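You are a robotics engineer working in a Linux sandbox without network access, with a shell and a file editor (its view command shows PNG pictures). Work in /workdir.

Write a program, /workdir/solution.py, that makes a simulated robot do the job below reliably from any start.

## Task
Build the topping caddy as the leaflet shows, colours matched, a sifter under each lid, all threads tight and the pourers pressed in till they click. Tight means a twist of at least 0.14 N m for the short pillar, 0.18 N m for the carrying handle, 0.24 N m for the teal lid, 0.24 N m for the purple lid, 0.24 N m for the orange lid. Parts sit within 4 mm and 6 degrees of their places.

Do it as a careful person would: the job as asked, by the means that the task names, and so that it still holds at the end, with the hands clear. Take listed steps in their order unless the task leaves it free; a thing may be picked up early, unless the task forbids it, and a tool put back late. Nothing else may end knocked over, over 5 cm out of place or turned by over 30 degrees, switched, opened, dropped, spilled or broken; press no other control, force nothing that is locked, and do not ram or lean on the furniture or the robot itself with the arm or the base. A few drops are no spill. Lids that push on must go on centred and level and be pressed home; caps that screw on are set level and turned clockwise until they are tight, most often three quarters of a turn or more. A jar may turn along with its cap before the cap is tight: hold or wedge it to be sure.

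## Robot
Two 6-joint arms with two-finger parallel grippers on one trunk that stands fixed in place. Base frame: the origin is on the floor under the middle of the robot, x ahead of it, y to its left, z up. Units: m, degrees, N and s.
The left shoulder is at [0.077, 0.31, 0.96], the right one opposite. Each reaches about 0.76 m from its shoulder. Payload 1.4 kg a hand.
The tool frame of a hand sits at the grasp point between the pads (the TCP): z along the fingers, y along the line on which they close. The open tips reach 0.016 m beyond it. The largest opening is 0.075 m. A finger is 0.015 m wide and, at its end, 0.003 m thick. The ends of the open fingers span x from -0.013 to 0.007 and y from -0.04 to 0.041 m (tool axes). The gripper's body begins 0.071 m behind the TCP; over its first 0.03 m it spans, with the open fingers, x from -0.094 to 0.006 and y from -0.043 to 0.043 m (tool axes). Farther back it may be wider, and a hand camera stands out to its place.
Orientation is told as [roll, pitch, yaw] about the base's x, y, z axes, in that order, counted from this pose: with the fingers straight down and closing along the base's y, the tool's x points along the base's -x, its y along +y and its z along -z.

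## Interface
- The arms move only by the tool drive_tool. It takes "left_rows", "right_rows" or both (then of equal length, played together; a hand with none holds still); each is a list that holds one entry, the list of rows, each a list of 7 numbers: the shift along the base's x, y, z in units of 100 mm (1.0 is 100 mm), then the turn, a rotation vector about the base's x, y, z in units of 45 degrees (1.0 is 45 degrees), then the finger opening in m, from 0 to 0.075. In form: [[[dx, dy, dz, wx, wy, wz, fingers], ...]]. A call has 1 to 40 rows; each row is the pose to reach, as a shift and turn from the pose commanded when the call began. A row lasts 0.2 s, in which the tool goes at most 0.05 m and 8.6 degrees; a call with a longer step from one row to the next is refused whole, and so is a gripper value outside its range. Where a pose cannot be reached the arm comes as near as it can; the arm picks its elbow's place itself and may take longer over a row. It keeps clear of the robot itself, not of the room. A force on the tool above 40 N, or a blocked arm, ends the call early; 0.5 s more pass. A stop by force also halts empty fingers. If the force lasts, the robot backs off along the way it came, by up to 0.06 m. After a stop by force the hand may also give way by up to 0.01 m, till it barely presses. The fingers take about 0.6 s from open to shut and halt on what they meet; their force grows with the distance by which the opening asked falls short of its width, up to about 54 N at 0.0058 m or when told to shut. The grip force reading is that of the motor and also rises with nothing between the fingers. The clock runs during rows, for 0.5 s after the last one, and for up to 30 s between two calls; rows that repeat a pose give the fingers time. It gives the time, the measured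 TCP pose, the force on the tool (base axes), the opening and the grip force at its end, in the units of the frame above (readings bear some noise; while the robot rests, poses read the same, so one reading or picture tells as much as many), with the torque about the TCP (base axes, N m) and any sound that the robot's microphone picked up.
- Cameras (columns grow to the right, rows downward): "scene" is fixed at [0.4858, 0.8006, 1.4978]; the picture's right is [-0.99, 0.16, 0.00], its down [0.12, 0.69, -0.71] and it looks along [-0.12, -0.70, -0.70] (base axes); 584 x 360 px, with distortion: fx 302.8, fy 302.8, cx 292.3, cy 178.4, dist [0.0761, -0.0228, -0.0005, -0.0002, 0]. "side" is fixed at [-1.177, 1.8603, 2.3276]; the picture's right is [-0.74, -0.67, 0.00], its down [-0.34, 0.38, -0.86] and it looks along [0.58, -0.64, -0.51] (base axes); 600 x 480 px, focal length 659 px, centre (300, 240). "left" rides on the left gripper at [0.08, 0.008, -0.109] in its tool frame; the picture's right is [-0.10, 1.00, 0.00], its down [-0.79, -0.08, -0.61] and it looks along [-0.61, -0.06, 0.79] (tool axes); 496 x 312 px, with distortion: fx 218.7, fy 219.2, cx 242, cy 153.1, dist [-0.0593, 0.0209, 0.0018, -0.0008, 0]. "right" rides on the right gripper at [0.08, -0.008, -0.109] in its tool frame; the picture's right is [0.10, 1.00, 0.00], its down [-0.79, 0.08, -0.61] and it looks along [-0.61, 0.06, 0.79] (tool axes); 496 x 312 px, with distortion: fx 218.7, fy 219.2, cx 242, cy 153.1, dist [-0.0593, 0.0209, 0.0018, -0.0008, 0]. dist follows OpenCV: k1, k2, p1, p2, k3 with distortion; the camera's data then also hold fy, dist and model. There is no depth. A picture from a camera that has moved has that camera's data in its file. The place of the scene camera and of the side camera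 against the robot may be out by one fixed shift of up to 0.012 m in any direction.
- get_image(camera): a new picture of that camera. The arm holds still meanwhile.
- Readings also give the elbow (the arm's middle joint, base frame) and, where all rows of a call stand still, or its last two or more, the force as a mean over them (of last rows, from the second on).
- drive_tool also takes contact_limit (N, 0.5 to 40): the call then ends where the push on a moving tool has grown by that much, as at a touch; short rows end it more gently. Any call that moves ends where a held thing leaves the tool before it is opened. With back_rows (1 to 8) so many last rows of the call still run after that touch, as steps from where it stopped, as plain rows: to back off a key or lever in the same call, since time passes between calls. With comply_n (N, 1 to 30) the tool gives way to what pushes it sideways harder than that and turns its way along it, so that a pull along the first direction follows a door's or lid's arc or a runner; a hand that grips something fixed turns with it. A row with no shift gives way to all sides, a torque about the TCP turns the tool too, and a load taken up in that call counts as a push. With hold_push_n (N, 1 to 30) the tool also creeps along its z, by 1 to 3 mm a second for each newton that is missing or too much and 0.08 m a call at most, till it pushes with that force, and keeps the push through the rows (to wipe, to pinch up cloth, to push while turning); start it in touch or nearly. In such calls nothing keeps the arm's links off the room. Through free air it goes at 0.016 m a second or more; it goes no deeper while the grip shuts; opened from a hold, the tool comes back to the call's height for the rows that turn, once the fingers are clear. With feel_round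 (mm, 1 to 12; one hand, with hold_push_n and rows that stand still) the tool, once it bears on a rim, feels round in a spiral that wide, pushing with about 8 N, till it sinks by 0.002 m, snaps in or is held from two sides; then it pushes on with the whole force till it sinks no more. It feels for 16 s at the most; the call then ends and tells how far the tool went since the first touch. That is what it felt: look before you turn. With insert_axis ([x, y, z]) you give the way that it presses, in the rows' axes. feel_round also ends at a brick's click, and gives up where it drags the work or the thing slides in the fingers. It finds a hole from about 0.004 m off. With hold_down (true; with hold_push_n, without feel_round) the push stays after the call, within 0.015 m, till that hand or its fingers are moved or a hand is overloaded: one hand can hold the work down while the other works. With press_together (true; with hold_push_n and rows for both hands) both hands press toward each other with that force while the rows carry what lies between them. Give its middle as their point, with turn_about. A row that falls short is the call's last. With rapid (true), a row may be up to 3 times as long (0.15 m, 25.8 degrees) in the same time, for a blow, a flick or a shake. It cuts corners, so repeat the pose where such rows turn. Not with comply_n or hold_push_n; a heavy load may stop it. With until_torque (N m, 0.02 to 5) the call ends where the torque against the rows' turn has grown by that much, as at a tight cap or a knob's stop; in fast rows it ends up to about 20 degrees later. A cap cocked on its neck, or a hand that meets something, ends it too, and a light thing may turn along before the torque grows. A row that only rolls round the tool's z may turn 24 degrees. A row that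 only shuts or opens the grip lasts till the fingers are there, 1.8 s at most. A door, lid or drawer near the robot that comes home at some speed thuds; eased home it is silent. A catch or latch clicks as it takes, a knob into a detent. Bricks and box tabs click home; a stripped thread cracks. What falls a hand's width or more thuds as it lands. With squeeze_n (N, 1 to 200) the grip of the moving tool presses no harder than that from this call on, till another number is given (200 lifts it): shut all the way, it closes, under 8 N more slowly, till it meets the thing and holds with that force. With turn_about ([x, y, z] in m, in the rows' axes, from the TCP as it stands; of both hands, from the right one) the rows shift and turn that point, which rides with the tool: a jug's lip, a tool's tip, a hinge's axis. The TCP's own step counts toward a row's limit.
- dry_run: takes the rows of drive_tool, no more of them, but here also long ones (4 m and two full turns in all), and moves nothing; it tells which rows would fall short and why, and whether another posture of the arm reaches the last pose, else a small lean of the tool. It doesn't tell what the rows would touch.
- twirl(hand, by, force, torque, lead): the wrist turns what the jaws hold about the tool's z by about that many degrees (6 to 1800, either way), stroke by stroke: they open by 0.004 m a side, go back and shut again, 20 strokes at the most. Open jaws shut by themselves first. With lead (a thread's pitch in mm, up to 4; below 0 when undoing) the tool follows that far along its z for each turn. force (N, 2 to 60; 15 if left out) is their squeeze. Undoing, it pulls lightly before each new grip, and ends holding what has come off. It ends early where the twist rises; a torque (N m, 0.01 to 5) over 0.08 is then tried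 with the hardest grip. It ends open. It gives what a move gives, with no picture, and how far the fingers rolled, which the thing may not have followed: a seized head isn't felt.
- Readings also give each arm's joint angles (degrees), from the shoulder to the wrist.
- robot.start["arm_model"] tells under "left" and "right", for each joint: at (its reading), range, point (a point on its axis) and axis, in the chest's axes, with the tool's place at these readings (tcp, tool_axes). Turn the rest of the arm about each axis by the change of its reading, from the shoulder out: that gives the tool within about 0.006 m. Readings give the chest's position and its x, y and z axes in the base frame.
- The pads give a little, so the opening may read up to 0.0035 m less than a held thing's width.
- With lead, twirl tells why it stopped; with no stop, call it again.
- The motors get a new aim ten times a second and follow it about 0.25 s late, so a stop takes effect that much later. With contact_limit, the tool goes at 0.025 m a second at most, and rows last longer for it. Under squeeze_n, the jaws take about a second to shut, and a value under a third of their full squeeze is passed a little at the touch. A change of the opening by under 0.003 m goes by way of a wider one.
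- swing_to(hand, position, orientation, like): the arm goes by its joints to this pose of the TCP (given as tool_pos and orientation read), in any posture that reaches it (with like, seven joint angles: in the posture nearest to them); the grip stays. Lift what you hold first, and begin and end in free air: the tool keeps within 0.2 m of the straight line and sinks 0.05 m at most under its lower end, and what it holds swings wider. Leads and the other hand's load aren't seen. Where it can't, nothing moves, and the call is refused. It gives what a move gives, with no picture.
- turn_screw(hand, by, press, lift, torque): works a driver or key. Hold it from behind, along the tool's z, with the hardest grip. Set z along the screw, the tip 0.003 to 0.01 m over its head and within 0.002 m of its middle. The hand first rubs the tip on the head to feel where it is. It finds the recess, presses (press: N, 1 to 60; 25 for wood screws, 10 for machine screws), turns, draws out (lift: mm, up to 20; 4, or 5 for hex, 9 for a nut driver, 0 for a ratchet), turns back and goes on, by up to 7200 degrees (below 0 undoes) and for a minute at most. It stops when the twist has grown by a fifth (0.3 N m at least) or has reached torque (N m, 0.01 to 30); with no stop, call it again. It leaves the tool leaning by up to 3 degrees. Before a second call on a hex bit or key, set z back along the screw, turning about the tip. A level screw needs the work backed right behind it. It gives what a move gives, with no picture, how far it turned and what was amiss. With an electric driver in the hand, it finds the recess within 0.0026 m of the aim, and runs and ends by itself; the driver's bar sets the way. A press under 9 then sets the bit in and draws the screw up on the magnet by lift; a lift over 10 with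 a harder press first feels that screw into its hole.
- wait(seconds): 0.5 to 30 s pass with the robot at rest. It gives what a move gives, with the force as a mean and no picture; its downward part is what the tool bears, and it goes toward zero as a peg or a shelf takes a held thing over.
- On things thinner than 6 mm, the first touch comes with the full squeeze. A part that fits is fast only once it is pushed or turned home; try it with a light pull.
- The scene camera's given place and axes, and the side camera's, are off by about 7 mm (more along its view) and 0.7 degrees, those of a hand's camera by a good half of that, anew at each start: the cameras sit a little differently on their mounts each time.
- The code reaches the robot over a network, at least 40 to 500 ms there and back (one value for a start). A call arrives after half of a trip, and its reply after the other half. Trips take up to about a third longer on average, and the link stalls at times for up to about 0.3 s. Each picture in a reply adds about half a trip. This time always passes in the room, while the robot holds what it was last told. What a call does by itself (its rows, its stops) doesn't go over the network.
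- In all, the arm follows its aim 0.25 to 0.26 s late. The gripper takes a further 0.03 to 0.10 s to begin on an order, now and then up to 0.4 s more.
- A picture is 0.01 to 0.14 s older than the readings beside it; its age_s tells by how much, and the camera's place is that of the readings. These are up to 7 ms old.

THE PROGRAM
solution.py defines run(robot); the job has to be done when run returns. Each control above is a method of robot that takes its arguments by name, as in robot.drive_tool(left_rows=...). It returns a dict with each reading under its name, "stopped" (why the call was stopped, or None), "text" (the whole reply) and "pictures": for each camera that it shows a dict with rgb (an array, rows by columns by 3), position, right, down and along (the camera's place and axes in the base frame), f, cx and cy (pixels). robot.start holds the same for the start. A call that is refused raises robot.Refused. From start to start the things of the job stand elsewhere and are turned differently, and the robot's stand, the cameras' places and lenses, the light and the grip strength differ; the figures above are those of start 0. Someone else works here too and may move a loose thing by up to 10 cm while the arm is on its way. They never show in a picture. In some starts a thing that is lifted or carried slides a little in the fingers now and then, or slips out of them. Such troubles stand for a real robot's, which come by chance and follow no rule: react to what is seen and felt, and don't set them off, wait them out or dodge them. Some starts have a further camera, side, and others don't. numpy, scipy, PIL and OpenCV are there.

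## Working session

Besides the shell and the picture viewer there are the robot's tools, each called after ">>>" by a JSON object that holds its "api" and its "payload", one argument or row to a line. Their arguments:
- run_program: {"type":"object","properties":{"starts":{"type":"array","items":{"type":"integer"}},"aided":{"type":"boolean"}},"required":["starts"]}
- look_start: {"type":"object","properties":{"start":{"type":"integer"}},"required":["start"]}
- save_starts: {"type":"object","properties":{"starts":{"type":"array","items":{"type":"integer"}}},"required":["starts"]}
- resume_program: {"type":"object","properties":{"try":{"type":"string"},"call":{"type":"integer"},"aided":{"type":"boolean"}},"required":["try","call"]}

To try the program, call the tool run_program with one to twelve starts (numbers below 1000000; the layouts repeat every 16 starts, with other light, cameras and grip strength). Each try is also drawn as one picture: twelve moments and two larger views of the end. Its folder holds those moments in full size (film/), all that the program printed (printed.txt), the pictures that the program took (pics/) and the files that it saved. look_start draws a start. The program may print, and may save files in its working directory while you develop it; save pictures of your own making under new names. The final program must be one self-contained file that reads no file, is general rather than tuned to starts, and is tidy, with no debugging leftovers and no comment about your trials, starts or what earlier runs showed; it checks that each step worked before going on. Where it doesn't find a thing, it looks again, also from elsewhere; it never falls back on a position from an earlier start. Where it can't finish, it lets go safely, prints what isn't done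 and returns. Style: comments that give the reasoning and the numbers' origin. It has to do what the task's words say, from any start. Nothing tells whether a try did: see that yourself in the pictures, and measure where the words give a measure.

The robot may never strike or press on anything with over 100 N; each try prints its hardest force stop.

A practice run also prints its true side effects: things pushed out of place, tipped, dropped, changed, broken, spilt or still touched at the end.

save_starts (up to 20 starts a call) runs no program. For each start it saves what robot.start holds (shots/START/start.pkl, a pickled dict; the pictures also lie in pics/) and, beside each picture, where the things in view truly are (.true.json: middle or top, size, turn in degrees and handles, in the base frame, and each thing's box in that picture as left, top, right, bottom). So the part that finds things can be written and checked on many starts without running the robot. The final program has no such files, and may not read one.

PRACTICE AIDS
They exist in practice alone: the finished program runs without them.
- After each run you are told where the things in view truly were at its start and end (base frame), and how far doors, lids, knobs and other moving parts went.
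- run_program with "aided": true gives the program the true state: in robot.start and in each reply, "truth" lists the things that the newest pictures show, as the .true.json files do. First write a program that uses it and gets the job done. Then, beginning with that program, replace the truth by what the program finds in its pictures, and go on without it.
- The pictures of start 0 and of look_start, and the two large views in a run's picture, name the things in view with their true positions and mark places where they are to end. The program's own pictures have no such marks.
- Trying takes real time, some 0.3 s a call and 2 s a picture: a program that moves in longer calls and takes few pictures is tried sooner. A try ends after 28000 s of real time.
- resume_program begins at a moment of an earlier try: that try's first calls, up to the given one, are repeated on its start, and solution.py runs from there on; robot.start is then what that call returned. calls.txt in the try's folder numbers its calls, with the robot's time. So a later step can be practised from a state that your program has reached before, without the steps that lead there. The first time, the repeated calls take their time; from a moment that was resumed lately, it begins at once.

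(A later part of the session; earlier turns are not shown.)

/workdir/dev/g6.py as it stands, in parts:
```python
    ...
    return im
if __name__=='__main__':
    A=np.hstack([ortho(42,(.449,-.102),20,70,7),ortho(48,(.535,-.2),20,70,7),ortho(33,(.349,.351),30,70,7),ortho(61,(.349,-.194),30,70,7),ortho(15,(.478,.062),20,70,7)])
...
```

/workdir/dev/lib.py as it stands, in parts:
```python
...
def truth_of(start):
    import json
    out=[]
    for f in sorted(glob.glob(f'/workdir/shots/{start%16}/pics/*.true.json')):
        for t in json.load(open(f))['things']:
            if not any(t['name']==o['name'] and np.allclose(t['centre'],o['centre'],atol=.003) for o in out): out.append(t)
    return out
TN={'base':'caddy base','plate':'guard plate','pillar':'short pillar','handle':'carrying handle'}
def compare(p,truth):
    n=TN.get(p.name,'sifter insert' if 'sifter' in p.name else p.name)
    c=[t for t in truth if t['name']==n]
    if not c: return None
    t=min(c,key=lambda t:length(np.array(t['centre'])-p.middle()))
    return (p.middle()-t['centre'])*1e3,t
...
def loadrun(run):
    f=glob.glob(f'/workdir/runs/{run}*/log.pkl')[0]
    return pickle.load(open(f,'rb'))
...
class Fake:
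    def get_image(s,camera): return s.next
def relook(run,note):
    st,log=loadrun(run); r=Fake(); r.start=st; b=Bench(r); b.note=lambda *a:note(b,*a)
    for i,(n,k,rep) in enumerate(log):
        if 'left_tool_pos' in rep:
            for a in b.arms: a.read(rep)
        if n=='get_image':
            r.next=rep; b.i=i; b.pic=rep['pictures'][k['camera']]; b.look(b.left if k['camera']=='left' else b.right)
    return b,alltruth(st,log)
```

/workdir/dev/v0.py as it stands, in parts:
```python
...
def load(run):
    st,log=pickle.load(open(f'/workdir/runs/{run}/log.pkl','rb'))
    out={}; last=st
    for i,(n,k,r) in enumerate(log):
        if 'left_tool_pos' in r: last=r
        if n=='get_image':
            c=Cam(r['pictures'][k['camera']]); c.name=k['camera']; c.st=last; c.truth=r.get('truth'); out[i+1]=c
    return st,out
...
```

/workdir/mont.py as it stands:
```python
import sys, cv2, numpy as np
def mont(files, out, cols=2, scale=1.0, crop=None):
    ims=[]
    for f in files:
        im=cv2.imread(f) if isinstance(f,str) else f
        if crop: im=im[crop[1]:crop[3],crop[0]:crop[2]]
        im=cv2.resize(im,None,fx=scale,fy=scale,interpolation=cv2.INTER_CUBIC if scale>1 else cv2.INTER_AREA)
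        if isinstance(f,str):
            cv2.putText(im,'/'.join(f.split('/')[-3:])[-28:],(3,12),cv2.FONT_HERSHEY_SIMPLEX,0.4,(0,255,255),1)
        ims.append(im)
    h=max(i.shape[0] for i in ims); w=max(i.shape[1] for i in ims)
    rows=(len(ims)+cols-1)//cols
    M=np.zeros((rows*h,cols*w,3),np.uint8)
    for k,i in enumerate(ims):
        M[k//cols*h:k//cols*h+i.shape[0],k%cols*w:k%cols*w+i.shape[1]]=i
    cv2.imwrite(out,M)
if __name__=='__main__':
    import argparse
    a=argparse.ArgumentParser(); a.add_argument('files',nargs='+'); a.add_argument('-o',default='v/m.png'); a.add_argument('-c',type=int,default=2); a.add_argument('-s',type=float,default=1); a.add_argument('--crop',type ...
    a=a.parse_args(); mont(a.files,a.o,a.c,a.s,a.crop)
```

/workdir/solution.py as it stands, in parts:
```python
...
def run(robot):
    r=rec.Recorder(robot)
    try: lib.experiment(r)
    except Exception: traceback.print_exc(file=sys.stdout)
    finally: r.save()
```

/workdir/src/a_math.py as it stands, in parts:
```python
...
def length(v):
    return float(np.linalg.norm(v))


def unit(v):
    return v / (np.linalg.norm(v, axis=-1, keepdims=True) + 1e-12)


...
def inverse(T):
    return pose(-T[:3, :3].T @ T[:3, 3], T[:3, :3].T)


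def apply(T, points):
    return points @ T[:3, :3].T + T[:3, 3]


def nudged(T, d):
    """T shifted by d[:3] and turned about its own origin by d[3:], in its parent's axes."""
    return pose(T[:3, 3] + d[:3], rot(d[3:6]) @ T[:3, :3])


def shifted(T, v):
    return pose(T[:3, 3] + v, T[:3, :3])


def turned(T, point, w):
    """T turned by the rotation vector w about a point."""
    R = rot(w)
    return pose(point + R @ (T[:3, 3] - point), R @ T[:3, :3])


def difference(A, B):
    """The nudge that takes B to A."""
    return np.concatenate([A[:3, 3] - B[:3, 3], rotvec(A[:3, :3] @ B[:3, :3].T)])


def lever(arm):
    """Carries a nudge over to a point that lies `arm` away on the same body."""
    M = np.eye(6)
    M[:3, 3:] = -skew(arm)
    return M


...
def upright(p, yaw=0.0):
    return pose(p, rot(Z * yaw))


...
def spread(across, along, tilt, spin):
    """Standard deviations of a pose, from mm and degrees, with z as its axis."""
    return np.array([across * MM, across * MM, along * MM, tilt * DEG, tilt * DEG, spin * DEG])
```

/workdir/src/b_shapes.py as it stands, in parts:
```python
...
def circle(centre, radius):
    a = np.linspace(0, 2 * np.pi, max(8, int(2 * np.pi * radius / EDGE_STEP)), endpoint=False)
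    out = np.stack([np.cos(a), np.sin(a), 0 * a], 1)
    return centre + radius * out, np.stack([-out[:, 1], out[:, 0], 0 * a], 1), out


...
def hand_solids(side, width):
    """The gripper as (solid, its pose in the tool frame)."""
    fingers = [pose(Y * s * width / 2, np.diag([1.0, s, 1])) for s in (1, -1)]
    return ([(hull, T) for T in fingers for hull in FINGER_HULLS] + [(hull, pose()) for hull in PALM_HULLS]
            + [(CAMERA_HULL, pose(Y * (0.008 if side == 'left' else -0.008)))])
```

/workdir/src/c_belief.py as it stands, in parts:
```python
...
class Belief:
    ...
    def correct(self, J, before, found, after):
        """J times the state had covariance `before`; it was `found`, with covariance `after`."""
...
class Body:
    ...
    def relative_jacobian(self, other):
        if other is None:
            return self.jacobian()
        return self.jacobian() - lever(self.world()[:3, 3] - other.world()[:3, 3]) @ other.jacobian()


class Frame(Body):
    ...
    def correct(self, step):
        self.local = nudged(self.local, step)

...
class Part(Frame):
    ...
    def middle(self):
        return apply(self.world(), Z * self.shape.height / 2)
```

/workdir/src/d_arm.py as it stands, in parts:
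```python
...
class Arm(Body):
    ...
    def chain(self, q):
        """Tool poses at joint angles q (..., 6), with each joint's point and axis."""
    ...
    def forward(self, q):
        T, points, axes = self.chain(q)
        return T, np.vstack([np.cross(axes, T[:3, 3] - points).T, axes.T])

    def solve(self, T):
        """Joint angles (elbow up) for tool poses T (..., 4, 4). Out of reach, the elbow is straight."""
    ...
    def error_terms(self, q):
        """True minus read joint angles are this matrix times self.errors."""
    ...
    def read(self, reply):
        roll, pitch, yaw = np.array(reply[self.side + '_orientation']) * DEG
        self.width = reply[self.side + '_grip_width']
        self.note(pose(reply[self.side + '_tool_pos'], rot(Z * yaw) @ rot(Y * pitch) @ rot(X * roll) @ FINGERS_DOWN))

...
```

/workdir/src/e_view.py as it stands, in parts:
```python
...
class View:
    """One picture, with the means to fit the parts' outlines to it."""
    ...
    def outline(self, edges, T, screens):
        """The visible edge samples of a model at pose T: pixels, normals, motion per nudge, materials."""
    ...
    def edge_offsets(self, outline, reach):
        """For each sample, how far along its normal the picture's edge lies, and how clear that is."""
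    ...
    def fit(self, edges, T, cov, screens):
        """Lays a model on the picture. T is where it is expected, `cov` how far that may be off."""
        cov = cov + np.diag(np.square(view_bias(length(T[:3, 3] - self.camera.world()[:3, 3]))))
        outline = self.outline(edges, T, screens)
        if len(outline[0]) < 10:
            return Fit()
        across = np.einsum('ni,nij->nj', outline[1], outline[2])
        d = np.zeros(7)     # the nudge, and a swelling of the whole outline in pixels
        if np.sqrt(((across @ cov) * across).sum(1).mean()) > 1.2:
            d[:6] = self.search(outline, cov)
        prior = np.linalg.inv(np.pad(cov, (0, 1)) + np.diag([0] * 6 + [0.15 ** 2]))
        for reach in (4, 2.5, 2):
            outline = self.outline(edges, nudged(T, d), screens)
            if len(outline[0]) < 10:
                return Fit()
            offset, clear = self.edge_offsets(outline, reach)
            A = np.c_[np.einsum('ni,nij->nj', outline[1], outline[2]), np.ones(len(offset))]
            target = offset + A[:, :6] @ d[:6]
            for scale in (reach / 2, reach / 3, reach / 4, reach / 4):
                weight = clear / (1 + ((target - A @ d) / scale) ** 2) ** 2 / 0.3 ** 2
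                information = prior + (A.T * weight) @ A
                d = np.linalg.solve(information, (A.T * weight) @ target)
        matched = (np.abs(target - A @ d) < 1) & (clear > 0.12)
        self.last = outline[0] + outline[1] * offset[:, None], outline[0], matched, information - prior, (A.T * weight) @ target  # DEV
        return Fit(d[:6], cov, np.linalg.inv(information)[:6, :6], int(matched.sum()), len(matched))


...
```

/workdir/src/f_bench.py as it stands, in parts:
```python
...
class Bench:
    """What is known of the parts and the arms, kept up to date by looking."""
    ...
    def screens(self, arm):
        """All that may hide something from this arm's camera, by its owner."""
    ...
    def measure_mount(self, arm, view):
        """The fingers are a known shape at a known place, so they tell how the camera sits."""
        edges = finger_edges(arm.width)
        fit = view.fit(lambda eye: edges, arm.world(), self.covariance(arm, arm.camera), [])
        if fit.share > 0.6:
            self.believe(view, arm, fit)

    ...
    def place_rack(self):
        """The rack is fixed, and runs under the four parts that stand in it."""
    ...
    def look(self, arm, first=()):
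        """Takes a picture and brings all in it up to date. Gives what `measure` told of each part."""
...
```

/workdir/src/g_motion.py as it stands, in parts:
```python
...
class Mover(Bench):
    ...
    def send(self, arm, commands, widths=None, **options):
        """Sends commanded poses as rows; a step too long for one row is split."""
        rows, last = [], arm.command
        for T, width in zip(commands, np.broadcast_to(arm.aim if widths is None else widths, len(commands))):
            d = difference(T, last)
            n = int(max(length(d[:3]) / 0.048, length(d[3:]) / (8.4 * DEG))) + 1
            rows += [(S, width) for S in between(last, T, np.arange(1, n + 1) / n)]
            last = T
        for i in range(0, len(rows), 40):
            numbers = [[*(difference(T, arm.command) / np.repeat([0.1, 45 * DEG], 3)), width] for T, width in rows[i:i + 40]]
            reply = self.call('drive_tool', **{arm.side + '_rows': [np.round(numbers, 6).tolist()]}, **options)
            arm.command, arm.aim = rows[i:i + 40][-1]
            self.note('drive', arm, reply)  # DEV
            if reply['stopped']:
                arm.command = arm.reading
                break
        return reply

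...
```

```bash
cd /workdir/dev; cat > cal.py <<'E'
# camera poses and edge residuals with the parts put at their true places
from lib import *
def gather(run):
    st,log=loadrun(run); r=Fake(); r.start=st; b=Bench(r); T=truth_of(int(run.split('start')[1])); used=[]
    for p in b.parts:
        n=TN.get(p.name,'sifter insert' if 'sifter' in p.name else p.name)
        c=[t for t in T if t['name']==n and not any(t is u for u in used)]
        if c:
            t=c[0]; used.append(t); p.put(None,upright(np.r_[t['centre'][:2],p.foot],t['yaw']*DEG),spread(.35,.1,.05,.3)); p.known=True
    b.place_rack(); out=[]
    find=b.find; b.find=lambda v,p:find(v,p) if 'lid' in p.name else False
    def note(what,view,*a):
        if what=='look': out.append(dict(view=view,arm=view.camera.parent,q=view.camera.parent.joints.copy(),C=view.camera.world().copy(),pic=b.pic,cmd=None))
    b.note=note
    for i,(n,k,rep) in enumerate(log):
        if 'left_tool_pos' in rep:
            for a in b.arms: a.read(rep)
        if n=='get_image':
            r.next=rep; b.pic=rep['pictures'][k['camera']]; b.look(b.left if k['camera']=='left' else b.right); out[-1]['i']=i
    class C:
        def world(s): return s.T
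    for o in out:
        v=o['view']; arm=o['arm']; v.camera=C(); v.camera.T=o['C']
        for it,reach in enumerate((4,3,2,2)):
            Tool=v.camera.T@inverse(arm.camera.local); H=np.diag(1/spread(10,10,2,2)**2); g=np.zeros(6); info=np.zeros((6,6)); o['res']={}
            hand=[(s,inverse(Tool@T),apply(Tool@T,s.centre),s.size,1.5*MM) for s,T in hand_solids(arm.side,.075) if s is not CAMERA_HULL]
            sc=b.screens(arm)
            for p in b.parts:
                if not p.known or length(p.middle()-v.camera.T[:3,3])>.5: continue
                ol=v.outline(p.shape.edges,p.world(),hand+[s for k,gr in sc.items() if k is not p and k not in b.arms for s in gr])
                if len(ol[0])<8: continue
                off,cl=v.edge_offsets(ol,reach); A=-np.einsum('ni,nij->nj',ol[1],ol[2])@lever(p.world()[:3,3]-v.camera.T[:3,3])
                w=cl/(1+(off/(reach/3))**2)**2/.3**2*(1 if p.shape.kind in('base','plate','lid','cruet') else .3)
                info+=(A.T*w)@A; g+=(A.T*w)@off; o['res'][p]=(ol,off,cl)
            v.camera.T=nudged(v.camera.T,np.linalg.solve(H+info,g))
        o['C']=v.camera.T; o['info']=info
    return b,out
if __name__=='__main__':
    best={}
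    for run in('006_start0','006_start3','006_start7'):
        b,out=gather(run)
        pickle.dump([(o['arm'].side,o['q'],o['C'],o['info'],o['i'],o['arm'].camera.local) for o in out],open(f'cal_{run}.pkl','wb'))
        for o in out:
            for p,(ol,off,cl) in o['res'].items():
                best.setdefault(p.shape.kind,[]).append((len(off),ol[0],o['pic']))
    for name,kinds in(('a',('sifter','pillar','shaker')),('b',('handle','pourer','cruet','lid'))):
        ims=[]
        for k in kinds:
            for n,uv,pic in sorted(best[k],key=lambda x:-x[0])[:8:2]:
                c=(uv.min(0)+uv.max(0))/2; h=max(np.ptp(uv,axis=0))/2+8; s=380/(2*h)
                M=np.array([[s,0,190-s*c[0]],[0,s,190-s*c[1]]]); im=cv2.warpAffine(pic['rgb'][...,::-1],M,(380,380),flags=cv2.INTER_CUBIC)
                for q in uv: cv2.circle(im,tuple(((M@np.r_[q,1])*16).astype(int).tolist()),20,(0,255,0),-1,cv2.LINE_AA,4)
                ims.append(cv2.rotate(im,cv2.ROTATE_180))
        mont(ims,f'../v/{name}.png',4,1)
E
rm -f ../v/*.png; time python3 cal.py
```

```text
real	0m31.365s
user	0m30.358s
sys	0m1.580s
```

View /workdir/v/a.png

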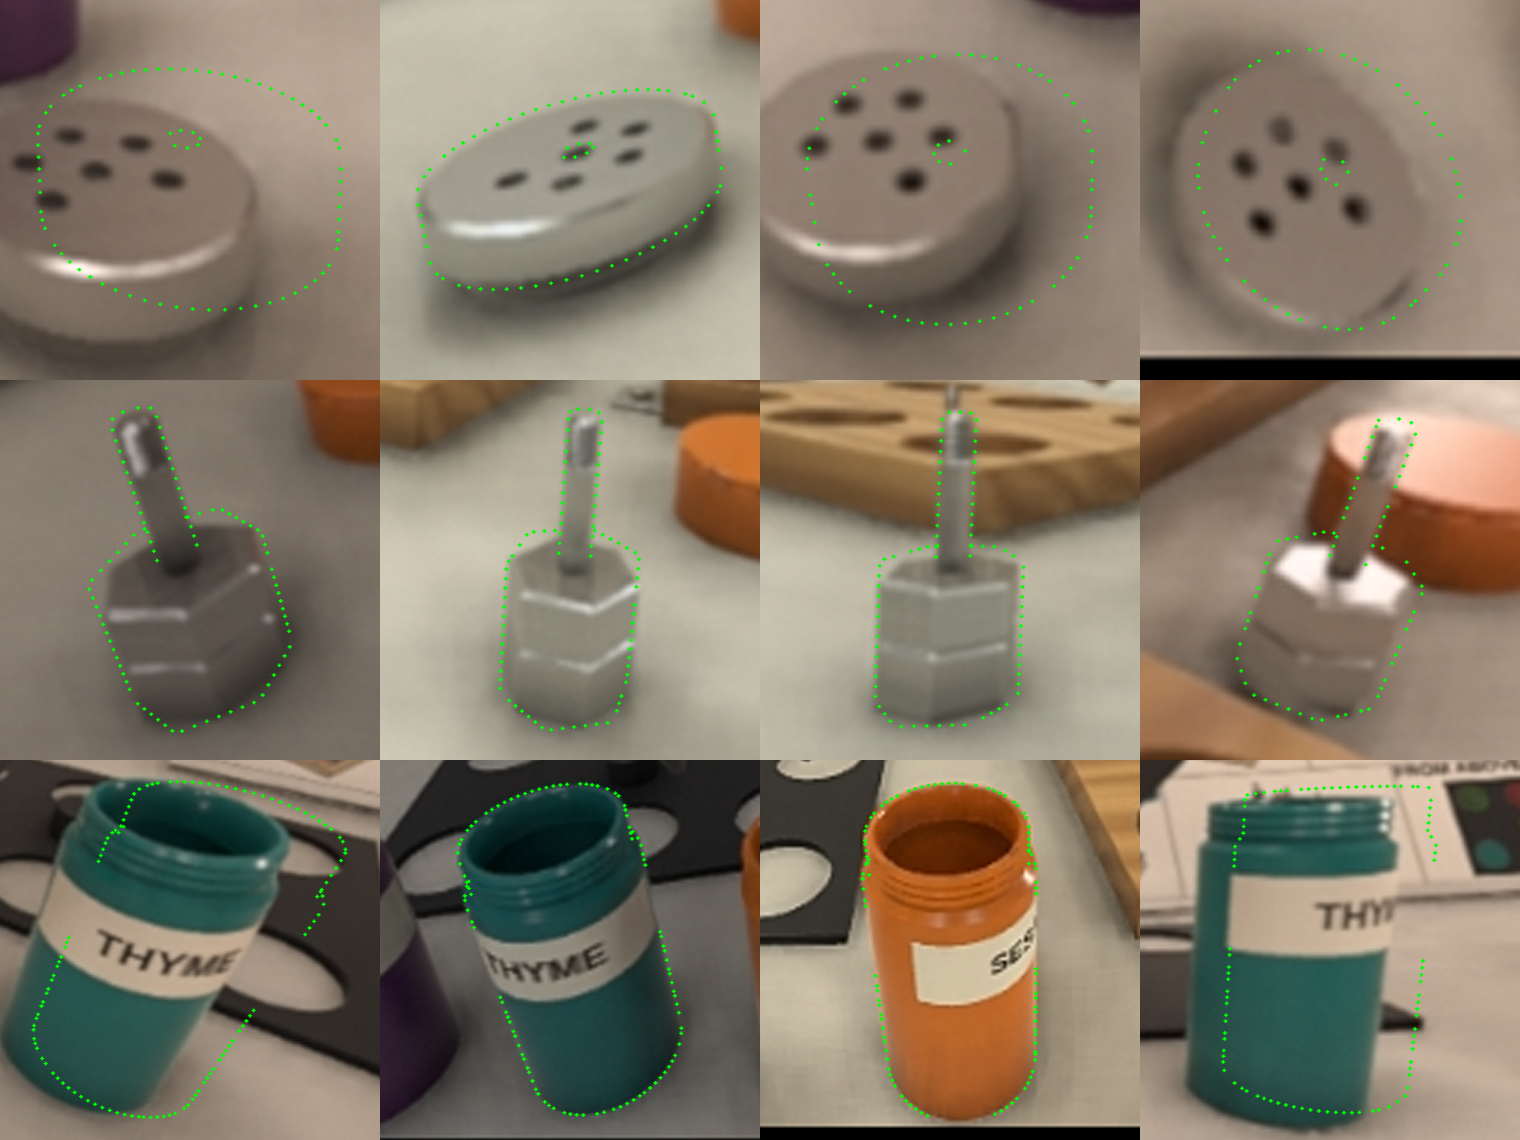

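View /workdir/v/b.png

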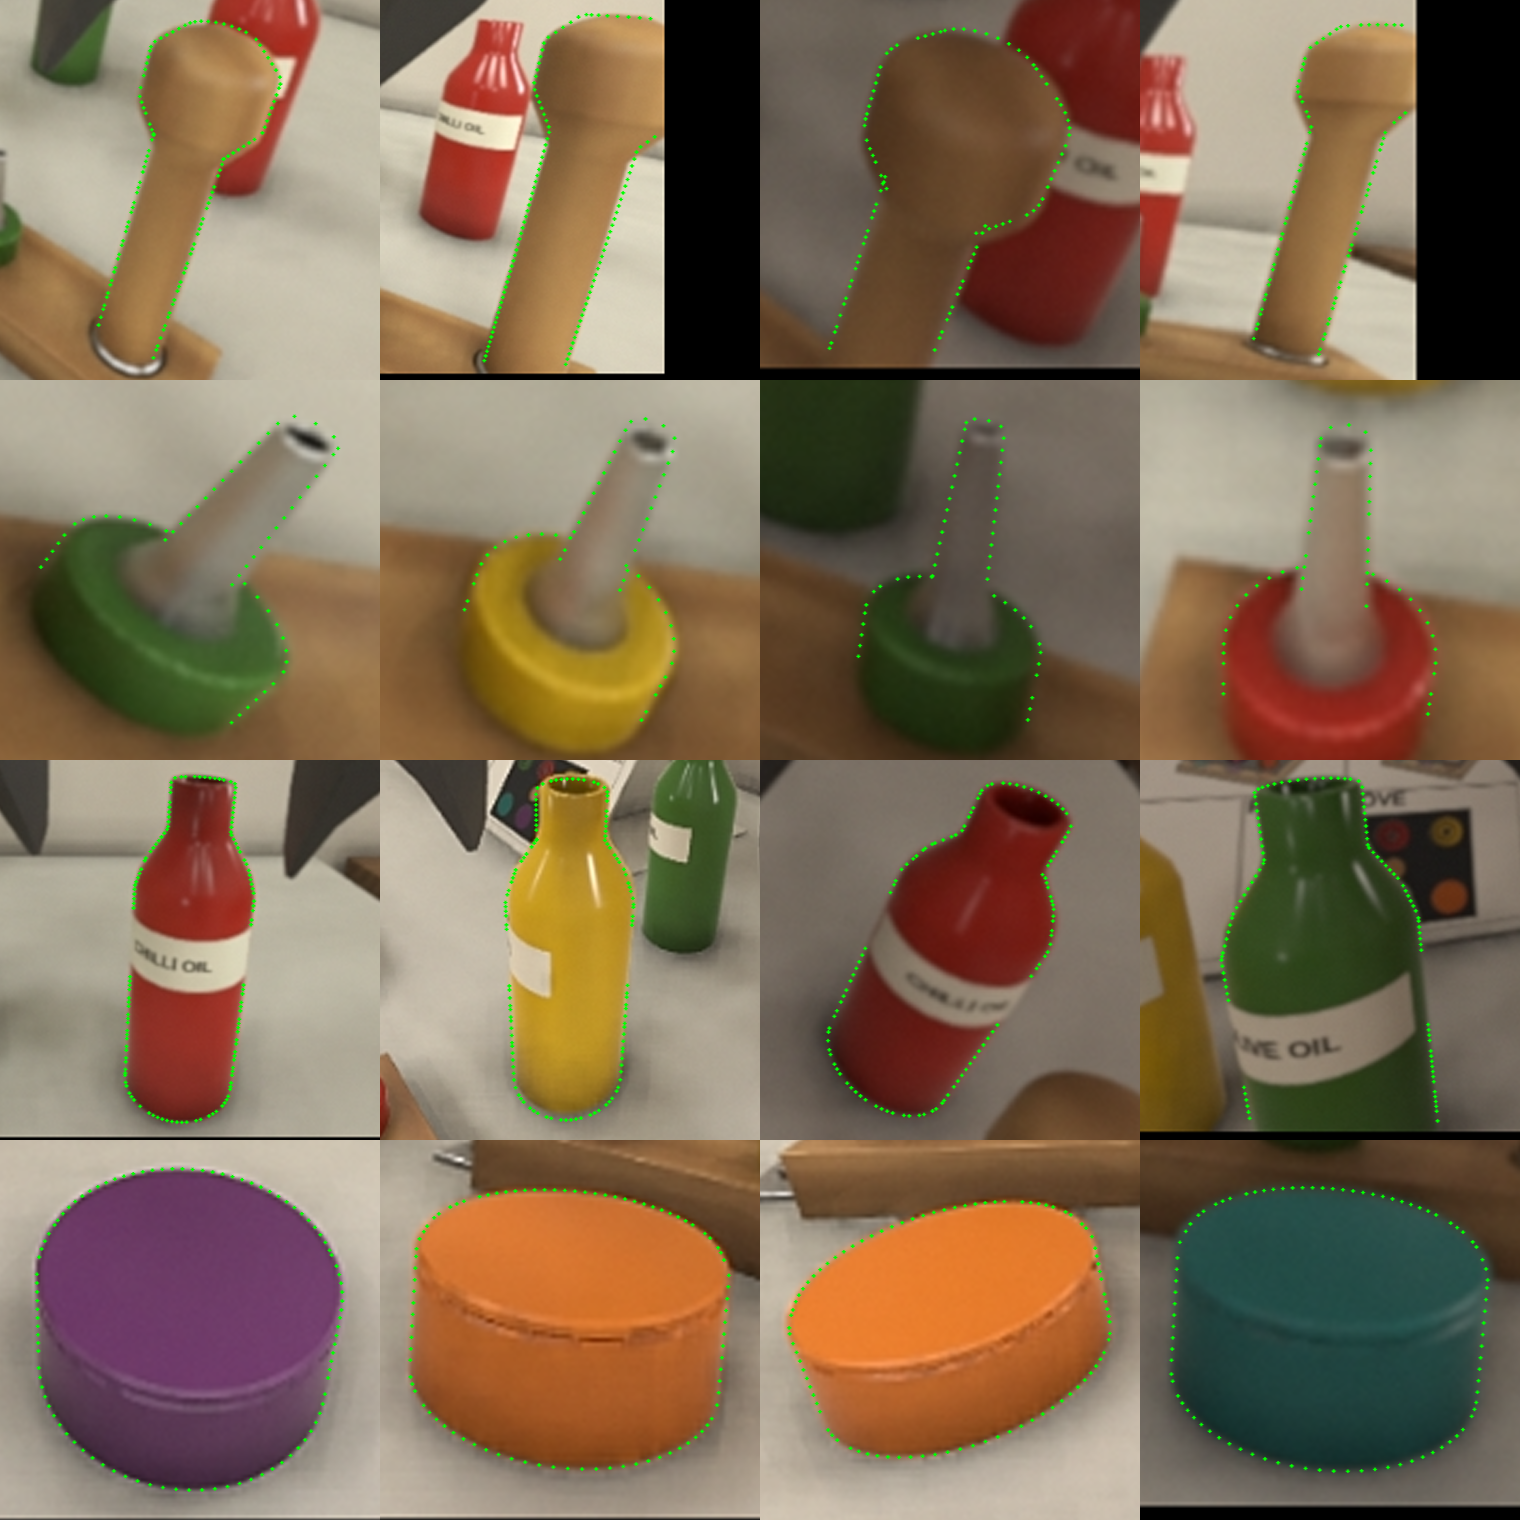

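```bash
cd /workdir/dev; sed -i 's/^def gather(run):/ERROR_SPREAD[-6:]=np.array([.5,.5,.5,.8,.8,.8])*DEG\ndef gather(run):/' cal.py; python3 cal.py; cat > cal2.py <<'E'
from lib import *
from scipy.optimize import least_squares
# per picture: joint error = solve(true tool) - read joints
for run in('006_start0','006_start3','006_start7'):
    D=pickle.load(open(f'cal_{run}.pkl','rb')); st,log=loadrun(run); b=Bench(type('F',(),dict(start=st)))
    for a in b.arms:
        print(run,a.side)
        d=[x for x in D if x[0]==a.side]; M=d[-1][5]; print(difference(M,a.mount)*[1e3,1e3,1e3,57,57,57])
        if run!='006_start0': continue
        for s,q,C,info,i,_ in d:
            qt=a.solve(C@inverse(M)); J=lever(C[:3,3]-a.chain(qt)[0][:3,3])@a.forward(qt)[1]
            sd=np.sqrt(np.diag(np.linalg.inv(J.T@info@J+1e-3*np.eye(6))))/DEG
            print(i,(q/DEG).round(0),((qt-q)/DEG).round(2),sd.round(2))
E
python3 cal2.py
```

```text
006_start0 left
[-1.651 -2.429  2.046 -0.401 -0.01   0.108]
3 [31. 28. 73. 59. 91.  1.] [-0.18  2.1  -2.6   3.32  1.99 -0.16] [0.02 0.12 0.21 0.15 0.02 0.02]
5 [32. 39. 64. 57. 99. 33.] [-0.15  2.52 -3.49  3.83  2.26 -0.14] [0.02 0.09 0.16 0.11 0.02 0.02]
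7 [ 26.  37.  68.  55.  77. -31.] [-0.01  2.68 -3.64  4.06  1.84 -0.04] [0.02 0.09 0.16 0.12 0.04 0.03]
9 [29. 36. 71. 51. 88.  0.] [-0.25  2.38 -3.08  3.65  1.89 -0.16] [0.01 0.08 0.14 0.1  0.02 0.02]
11 [ 34.  51.  43.  74. 106.  64.] [-0.25  3.14 -4.83  4.46  2.27 -0.23] [0.03 0.12 0.25 0.15 0.05 0.04]
13 [ 23.  47.  52.  70.  70. -64.] [-0.01  3.93 -6.25  5.73  1.75  0.02] [0.03 0.13 0.25 0.17 0.05 0.04]
15 [ 11.  10. 107.  53.  83. -32.] [ 0.35  2.48 -2.77  3.18  1.8   0.31] [0.04 0.05 0.08 0.07 0.03 0.05]
17 [ 25.  -6. 126.  35. 108.  39.] [-0.09  2.03 -1.24  1.75  2.11 -0.19] [0.03 0.04 0.05 0.05 0.03 0.04]
19 [-21.  15.  99.  53.  83. -32.] [ 1.27  2.   -2.24  2.81  1.44  1.52] [0.03 0.06 0.08 0.07 0.03 0.04]
21 [ -8.   1. 119.  34. 108.  37.] [ 1.1   2.17 -2.06  2.9   2.1   1.32] [0.06 0.05 0.09 0.1  0.07 0.08]
23 [-10.  49.  45.  65.  78. -32.] [ 0.73  2.13 -3.16  3.39  1.49  1.06] [0.03 0.32 0.62 0.38 0.05 0.03]
25 [  0.  35.  73.  44. 106.  33.] [ 0.7   2.46 -3.41  3.76  2.04  0.69] [0.06 0.15 0.25 0.19 0.11 0.08]
61 [-14.  33. 101.   5.  77. -14.] [ 0.93  2.33 -3.26  3.78  2.17  1.48] [0.03 0.02 0.04 0.05 0.05 0.04]
63 [  9.   4. 128.  15.  88.  -0.] [ 0.16  2.3  -1.82  2.18  1.77  0.32] [0.02 0.02 0.04 0.05 0.03 0.03]
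65 [-21.  12. 129.  -2. 101.  16.] [ 1.68  1.83 -2.12  3.44  2.27  1.68] [0.03 0.03 0.05 0.06 0.06 0.05]
67 [-13.  10. 120.  18.  80. -15.] [ 0.98  2.09 -2.1   2.63  2.    1.36] [0.02 0.03 0.05 0.05 0.03 0.03]
69 [-3. 61. 57.  9. 88. -1.] [ 0.49  2.49 -2.87  3.28  1.97  0.66] [1811.85 1811.85 1811.85 1811.85 1811.85 1811.85]
71 [-28.  14. 125.  19.  94.  16.] [ 1.93  1.47 -2.    3.58  2.09  2.16] [0.03 0.05 0.06 0.08 0.05 0.06]
73 [-43.  15. 135.  -9.  67. -29.] [ 1.93  1.39 -1.04  1.98  2.09  2.63] [0.04 0.07 0.1  0.12 0.07 0.07]
75 [31. 45. 81. 30. 89. -0.] [-0.27  2.29 -3.25  3.87  1.92 -0.27] [0.01 0.03 0.05 0.05 0.02 0.01]
006_start0 right
[ 1.332  0.912  6.031 -0.385 -1.226 -0.089]
28 [39. 45. 45. 70. 90.  1.] [ 2.33 -3.06  5.07 -5.12  2.57 -1.03] [0.03 0.18 0.35 0.24 0.04 0.03]
30 [ 35.  62.  33.  71.  80. -30.] [ 1.83 -4.32 11.9  -5.76  2.84 -2.88] [0.07 0.64 1.24 0.84 0.14 0.1 ]
32 [39. 61. 34. 67. 96. 16.] [ 1.8  -4.73  8.91 -7.08  1.91 -1.33] [0.01 0.1  0.2  0.14 0.03 0.02]
34 [38. 56. 44. 62. 91.  0.] [ 2.11 -3.32  6.07 -5.82  2.26 -1.35] [0.01 0.1  0.19 0.14 0.03 0.02]
36 [ 34.  59.  35.  71.  79. -33.] [  2.12  -7.74  14.73 -10.78   2.75  -1.05] [0.06 0.39 0.75 0.51 0.12 0.08]
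38 [ 57.  59.  37.  79. 129.  76.] [ 1.89 -2.2   4.03 -4.19  0.81 -0.47] [0.02 0.07 0.13 0.09 0.03 0.03]
40 [27. 23. 95. 55. 95. 31.] [ 1.96 -2.4   2.97 -3.84  1.29 -1.13] [0.03 0.04 0.07 0.06 0.03 0.03]
42 [ 14.   6. 114.  39.  70. -34.] [ 2.26 -3.58  3.27 -3.93  2.8  -1.29] [0.03 0.05 0.09 0.1  0.04 0.04]
44 [  1.  13. 105.  58.  94.  35.] [ 0.55 -3.63  4.24 -4.58  0.51 -2.65] [0.06 0.08 0.13 0.13 0.06 0.07]
46 [-14.  -8. 128.  41.  70. -36.] [ 0.18 -4.    2.89 -2.69  1.46 -3.09] [0.12 0.15 0.14 0.12 0.13 0.12]
48 [ 9. 46. 56. 74. 94. 34.] [ 0.8  -4.34  7.23 -6.23  0.75 -2.05] [0.04 0.12 0.21 0.16 0.05 0.05]
50 [ -3.  20. 104.  36.  70. -33.] [ 1.14 -3.77  4.29 -4.49  2.21 -2.28] [0.02 0.05 0.07 0.07 0.03 0.03]
52 [ 28.  66.  32.  64. 122.  55.] [ 1.02 -5.38  9.09 -5.78  0.3  -1.11] [0.04 0.13 0.29 0.21 0.09 0.04]
54 [  7.  60.  37.  62.  72. -30.] [ 1.31 -6.92 12.35 -8.73  2.39 -2.44] [0.01 0.08 0.17 0.13 0.03 0.03]
56 [ 1. 53. 46. 57. 98. 20.] [ 0.41 -4.36  6.95 -5.21  0.49 -2.67] [0.02 0.08 0.17 0.13 0.05 0.04]
58 [ -8.  58.  33.  68.  72. -29.] [ 1.55 -4.49  6.46 -4.05  3.59 -3.17] [0.05 0.28 0.6  0.38 0.1  0.07]
78 [-2. 32. 79. 54. 89.  4.] [ 0.49 -3.29  4.34 -4.28  1.17 -2.56] [0.03 0.08 0.15 0.13 0.05 0.04]
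80 [  8.  26. 112.   7.  78. -11.] [ 1.24 -3.17  3.62 -3.91  2.31 -2.03] [0.01 0.02 0.04 0.05 0.02 0.02]
82 [19. 49. 65. 51. 95. 19.] [ 1.26 -3.32  5.43 -5.33  1.43 -1.75] [0.02 0.08 0.16 0.14 0.04 0.03]
84 [ 11.  21. 123.  -7. 105.  17.] [ 1.19 -3.21  3.37 -3.34  1.25 -1.84] [0.04 0.02 0.11 0.18 0.07 0.04]
86 [ 12.  53.  43.  59.  81. -12.] [ 1.18 -5.29  8.84 -6.73  2.26 -2.05] [0.01 0.13 0.25 0.18 0.03 0.02]
88 [  8.  61.  45.  29. 103.  15.] [ 0.94 -4.57  6.93 -4.29  1.32 -1.92] [0.02 0.08 0.17 0.16 0.06 0.05]
90 [10. 58. 49. 29. 75. -9.] [ 0.97 -4.43  6.72 -4.8   2.15 -2.52] [0.02 0.07 0.16 0.15 0.05 0.05]
92 [ 12.  23. 135. -21.  75.  -9.] [ 1.66 -3.17  3.32 -3.7   2.68 -2.09] [0.01 0.02 0.03 0.06 0.02 0.02]
94 [  3.  22. 122.  11.  97.  18.] [ 0.78 -2.83  3.23 -3.57  0.85 -2.24] [0.03 0.04 0.08 0.1  0.06 0.03]
96 [ 20.   5. 161. -31.  90.   4.] [ 2.48 -4.25  2.52 -1.67  2.96 -1.33] [0.02 0.03 0.03 0.07 0.04 0.02]
98 [ 39.  61.  52.  42.  81. -10.] [ 1.88 -3.1   5.72 -5.91  2.73 -1.65] [0.01 0.03 0.05 0.04 0.03 0.02]
006_start3 left
[ 4.6    4.372 -4.563 -0.341 -0.407 -0.23 ]
006_start3 right
[-0.058 -0.223  2.002 -0.115 -0.422 -0.164]
006_start7 left
[ 1.386  0.634 -5.184 -0.241  0.226 -0.02 ]
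006_start7 right
[-0.51   1.205 -2.333 -0.357  0.542  0.029]
```

```bash
cd /workdir/dev; cat > cal3.py <<'E'
from lib import *
from scipy.optimize import least_squares
def data(run):
    D=pickle.load(open(f'cal_{run}.pkl','rb')); st,log=loadrun(run); b=Bench(type('F',(),dict(start=st))); out=[]
    for a in b.arms:
        v=View(st['pictures'][a.side],a.camera,[]); b.believe=lambda v,f,fit:b.belief.correct(f.relative_jacobian(v.camera),fit.before,fit.nudge,fit.after); b.measure_mount(a,v)
        Mc=b.belief.cov[a.camera.slot,a.camera.slot]
        d=[]; cmd=a.reading; last=None; S={}
        for i,(n,k,r) in enumerate(log):
            if n=='drive_tool' and a.side+'_rows' in k:
                rows=np.array(k[a.side+'_rows'][0]); Q=a.solve(np.array([cmd]+[nudged(cmd,x[:6]*np.repeat([.1,45*DEG],3)) for x in rows])); cmd=nudged(cmd,rows[-1,:6]*np.repeat([.1,45*DEG],3))
                last=Q
            S[i]=last
        for s,q,C,info,i,_ in D:
            if s==a.side and np.linalg.eigvalsh(info)[0]>1e4:
                cov=np.linalg.inv(info)*4+np.diag(spread(.2,.2,.03,.03)**2); Q=S[i]
                d.append((q,C,np.linalg.cholesky(np.linalg.inv(cov)).T,np.clip((Q[-1]-Q[max(0,len(Q)-5)])/(.3*DEG),-1,1),Q[-1]-q))
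        out.append((a,d,a.camera.local.copy(),np.linalg.cholesky(np.linalg.inv(Mc)).T))
    return out
TERMS=dict(off=np.full(6,3*DEG),bt=np.full(3,.015),br=np.full(3,1*DEG),grav=np.r_[1e-6,.3,.3,1,1,1]*DEG,len=np.full(5,.003),play=np.full(6,.3*DEG),scale=np.full(6,.02),tool=np.full(3,.003))
def model(a,q,sg,P,M):
    g=lambda k:P.get(k,np.zeros(len(TERMS[k])))
    w=np.diag(a.error_terms(q)[:,6:12])
    qt=q+g('off')+g('grav')*w+g('play')*sg+g('scale')*(q-np.array([0,30,80,45,90,0])*DEG)
    T,p,ax=a.chain(qt); L=g('len')
    T=shifted(T,L[0]*unit(p[1]-p[0])+L[1]*unit(p[2]-p[1])+L[2]*unit(p[3]-p[2])+L[3]*unit(p[4]-p[3])+L[4]*ax[1]+T[:3,:3]@g('tool'))
    return shifted(turned(T,a.shoulder,g('br')),g('bt'))@M
def fit(a,d,M0,W,keys,show=False):
    sig=np.concatenate([TERMS[k] for k in keys])
    def un(x):
        P={};i=0
        for k in keys: n=len(TERMS[k]); P[k]=x[i:i+n]*TERMS[k]; i+=n
        return P,np.linalg.solve(W,x[i:])
    def res(x,raw=False):
        P,m=un(x); M=nudged(M0,m); E=[difference(C,model(a,q,sg,P,M)) for q,C,_,sg,lag in d]
        R=np.array([Wi@e for (_,_,Wi,_,_),e in zip(d,E)])
        if raw: return np.array(E),R
        return np.r_[(R/np.sqrt(np.sqrt(1+(R**2).mean(1,keepdims=True)/4))).ravel(),x]
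    r=least_squares(res,np.zeros(len(sig)+6),max_nfev=15); E,R=res(r.x,True); P,m=un(r.x)
    return P,m,np.median(np.sqrt((R**2).mean(1))),E,R
if __name__=='__main__':
    DD=[(run,x) for run in('006_start0','006_start3','006_start7') for x in data(run)]
    pickle.dump([(r,x[0].side,x[1]) for r,x in DD],open('cal3.pkl','wb'))
    for keys in (['off'],['off','bt'],['off','bt','br'],['off','bt','grav'],['off','bt','br','grav'],['off','bt','len','grav'],['off','bt','grav','play'],['off','bt','grav','scale'],['off','bt','br','grav','play','len','scale']):
        R=[fit(*x,keys) for run,x in DD]; print(keys,np.array([r[2] for r in R]))
        if keys in(['off','bt','br','grav'],) or len(keys)>6:
            for (run,x),r in zip(DD,R): print('  ',run[-1],x[0].side[0],{k:(v*(1e3 if k in('bt','len','tool') else 100 if k=='scale' else 1/DEG)).round(2).tolist() for k,v in r[0].items()})
E
time python3 cal3.py
```

```text
['off'] [ 9.517 12.537  5.186  4.666  2.197  3.044]
['off', 'bt'] [3.905 4.09  2.064 4.21  2.262 2.867]
['off', 'bt', 'br'] [2.159 2.99  1.966 2.537 1.989 2.252]
['off', 'bt', 'grav'] [3.267 3.086 1.8   3.684 1.769 2.285]
['off', 'bt', 'br', 'grav'] [1.615 2.837 1.52  2.284 1.697 1.878]
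   0 l {'off': [0.43, -0.24, 0.38, 3.3, 1.68, 0.62], 'bt': [13.37, -0.83, -4.43], 'br': [0.11, -0.89, -0.05], 'grav': [-0.0, 0.06, -0.03, 0.43, 0.77, 0.0]}
   0 r {'off': [0.29, -0.27, -0.03, -4.0, 1.18, -2.59], 'bt': [-18.85, 2.35, -1.51], 'br': [0.11, -0.91, 0.03], 'grav': [0.0, 0.07, -0.01, 0.41, 0.63, -0.0]}
   3 l {'off': [0.37, -0.63, 0.21, -2.06, 1.24, 0.1], 'bt': [-7.54, -0.7, 0.65], 'br': [0.14, -0.18, -0.04], 'grav': [-0.0, 0.06, -0.0, 0.24, -0.17, -0.0]}
   3 r {'off': [-0.8, 0.39, 0.67, -0.64, -2.7, 1.91], 'bt': [-1.33, -3.09, 0.64], 'br': [-0.26, -1.16, -0.09], 'grav': [0.0, 0.04, -0.02, 0.28, 0.61, -0.0]}
   7 l {'off': [-0.13, -0.3, 0.78, -0.81, -0.52, 0.63], 'bt': [0.55, 1.69, 1.43], 'br': [0.09, -0.53, 0.01], 'grav': [0.0, 0.05, 0.02, 0.21, 0.86, -0.0]}
   7 r {'off': [-0.44, -0.66, 0.6, 0.65, -0.92, 2.83], 'bt': [3.53, -0.01, -0.55], 'br': [-0.39, -0.34, -0.05], 'grav': [-0.0, 0.04, -0.0, 0.36, 1.72, -0.0]}
['off', 'bt', 'len', 'grav'] [2.861 3.227 1.729 3.722 2.158 2.107]
['off', 'bt', 'grav', 'play'] [2.733 2.12  1.517 3.695 1.65  2.085]
['off', 'bt', 'grav', 'scale'] [3.252 3.153 1.765 3.487 1.621 1.948]
['off', 'bt', 'br', 'grav', 'play', 'len', 'scale'] [0.919 1.524 1.25  1.057 1.011 1.493]
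   0 l {'off': [0.43, -0.06, -0.27, 3.15, 1.77, 0.68], 'bt': [14.76, -1.15, -0.22], 'br': [0.12, -0.84, -0.05], 'grav': [-0.0, 0.12, -0.1, 1.46, -0.25, -0.0], 'play': [-0.1, -0.02, 0.01, -0.01, -0.04, -0.05], 'len': [2.16, -3.8, -4.48, 1.12, -0.29], 'scale': [0.33, 0.59, 1.73, 1.7, -1.15, 0.13]}
   0 r {'off': [0.39, 1.39, -0.17, -4.84, 1.18, -2.6], 'bt': [-18.52, 3.34, 6.01], 'br': [0.11, -0.79, 0.04], 'grav': [0.0, -0.06, -0.01, 1.49, -1.3, -0.0], 'play': [-0.12, 0.0, 0.01, -0.01, -0.06, -0.03], 'len': [0.53, -2.97, -1.41, 1.83, -1.8], 'scale': [0.14, 2.1, 0.89, 1.6, -1.39, 0.15]}
   3 l {'off': [0.53, -1.9, 1.41, -1.95, 1.32, 0.13], 'bt': [-9.05, -0.21, -1.04], 'br': [0.03, -0.22, -0.06], 'grav': [-0.0, 0.23, -0.3, 0.46, -0.79, -0.0], 'play': [-0.11, -0.05, -0.04, -0.03, -0.07, -0.07], 'len': [0.64, 1.88, -0.75, 0.26, 0.66], 'scale': [-0.25, -2.96, -0.42, 0.06, -0.92, 0.05]}
   3 r {'off': [-0.77, 0.79, 0.22, -0.79, -2.77, 1.93], 'bt': [-0.33, -2.32, 2.14], 'br': [-0.33, -1.08, -0.09], 'grav': [0.0, 0.01, 0.02, 0.5, -1.33, -0.0], 'play': [-0.11, -0.01, -0.02, -0.05, -0.04, -0.04], 'len': [-3.45, 0.31, 1.09, 1.03, -1.34], 'scale': [0.34, 0.4, 0.11, 0.25, -1.21, 0.04]}
   7 l {'off': [-0.02, -0.41, -0.45, -0.25, -0.63, 0.66], 'bt': [-0.39, 0.78, -0.26], 'br': [0.16, -0.45, 0.0], 'grav': [0.0, 0.09, 0.05, 0.18, -1.1, 0.0], 'play': [-0.12, -0.01, 0.0, -0.01, -0.03, -0.06], 'len': [0.04, -0.56, -1.0, -0.39, 1.77], 'scale': [-0.04, -0.26, 0.61, 0.19, -1.45, 0.11]}
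   7 r {'off': [-0.33, 0.64, -0.36, 0.22, -0.86, 2.81], 'bt': [1.98, -0.2, 1.81], 'br': [-0.33, -0.29, -0.04], 'grav': [-0.0, -0.04, 0.1, 0.7, -0.21, -0.0], 'play': [-0.09, -0.0, -0.05, -0.05, -0.04, -0.04], 'len': [-2.89, 0.56, 1.34, 0.65, -0.97], 'scale': [-0.02, 0.79, 0.19, 0.32, -0.84, -0.07]}
real	1m56.423s
user	1m58.687s
sys	0m0.135s
```

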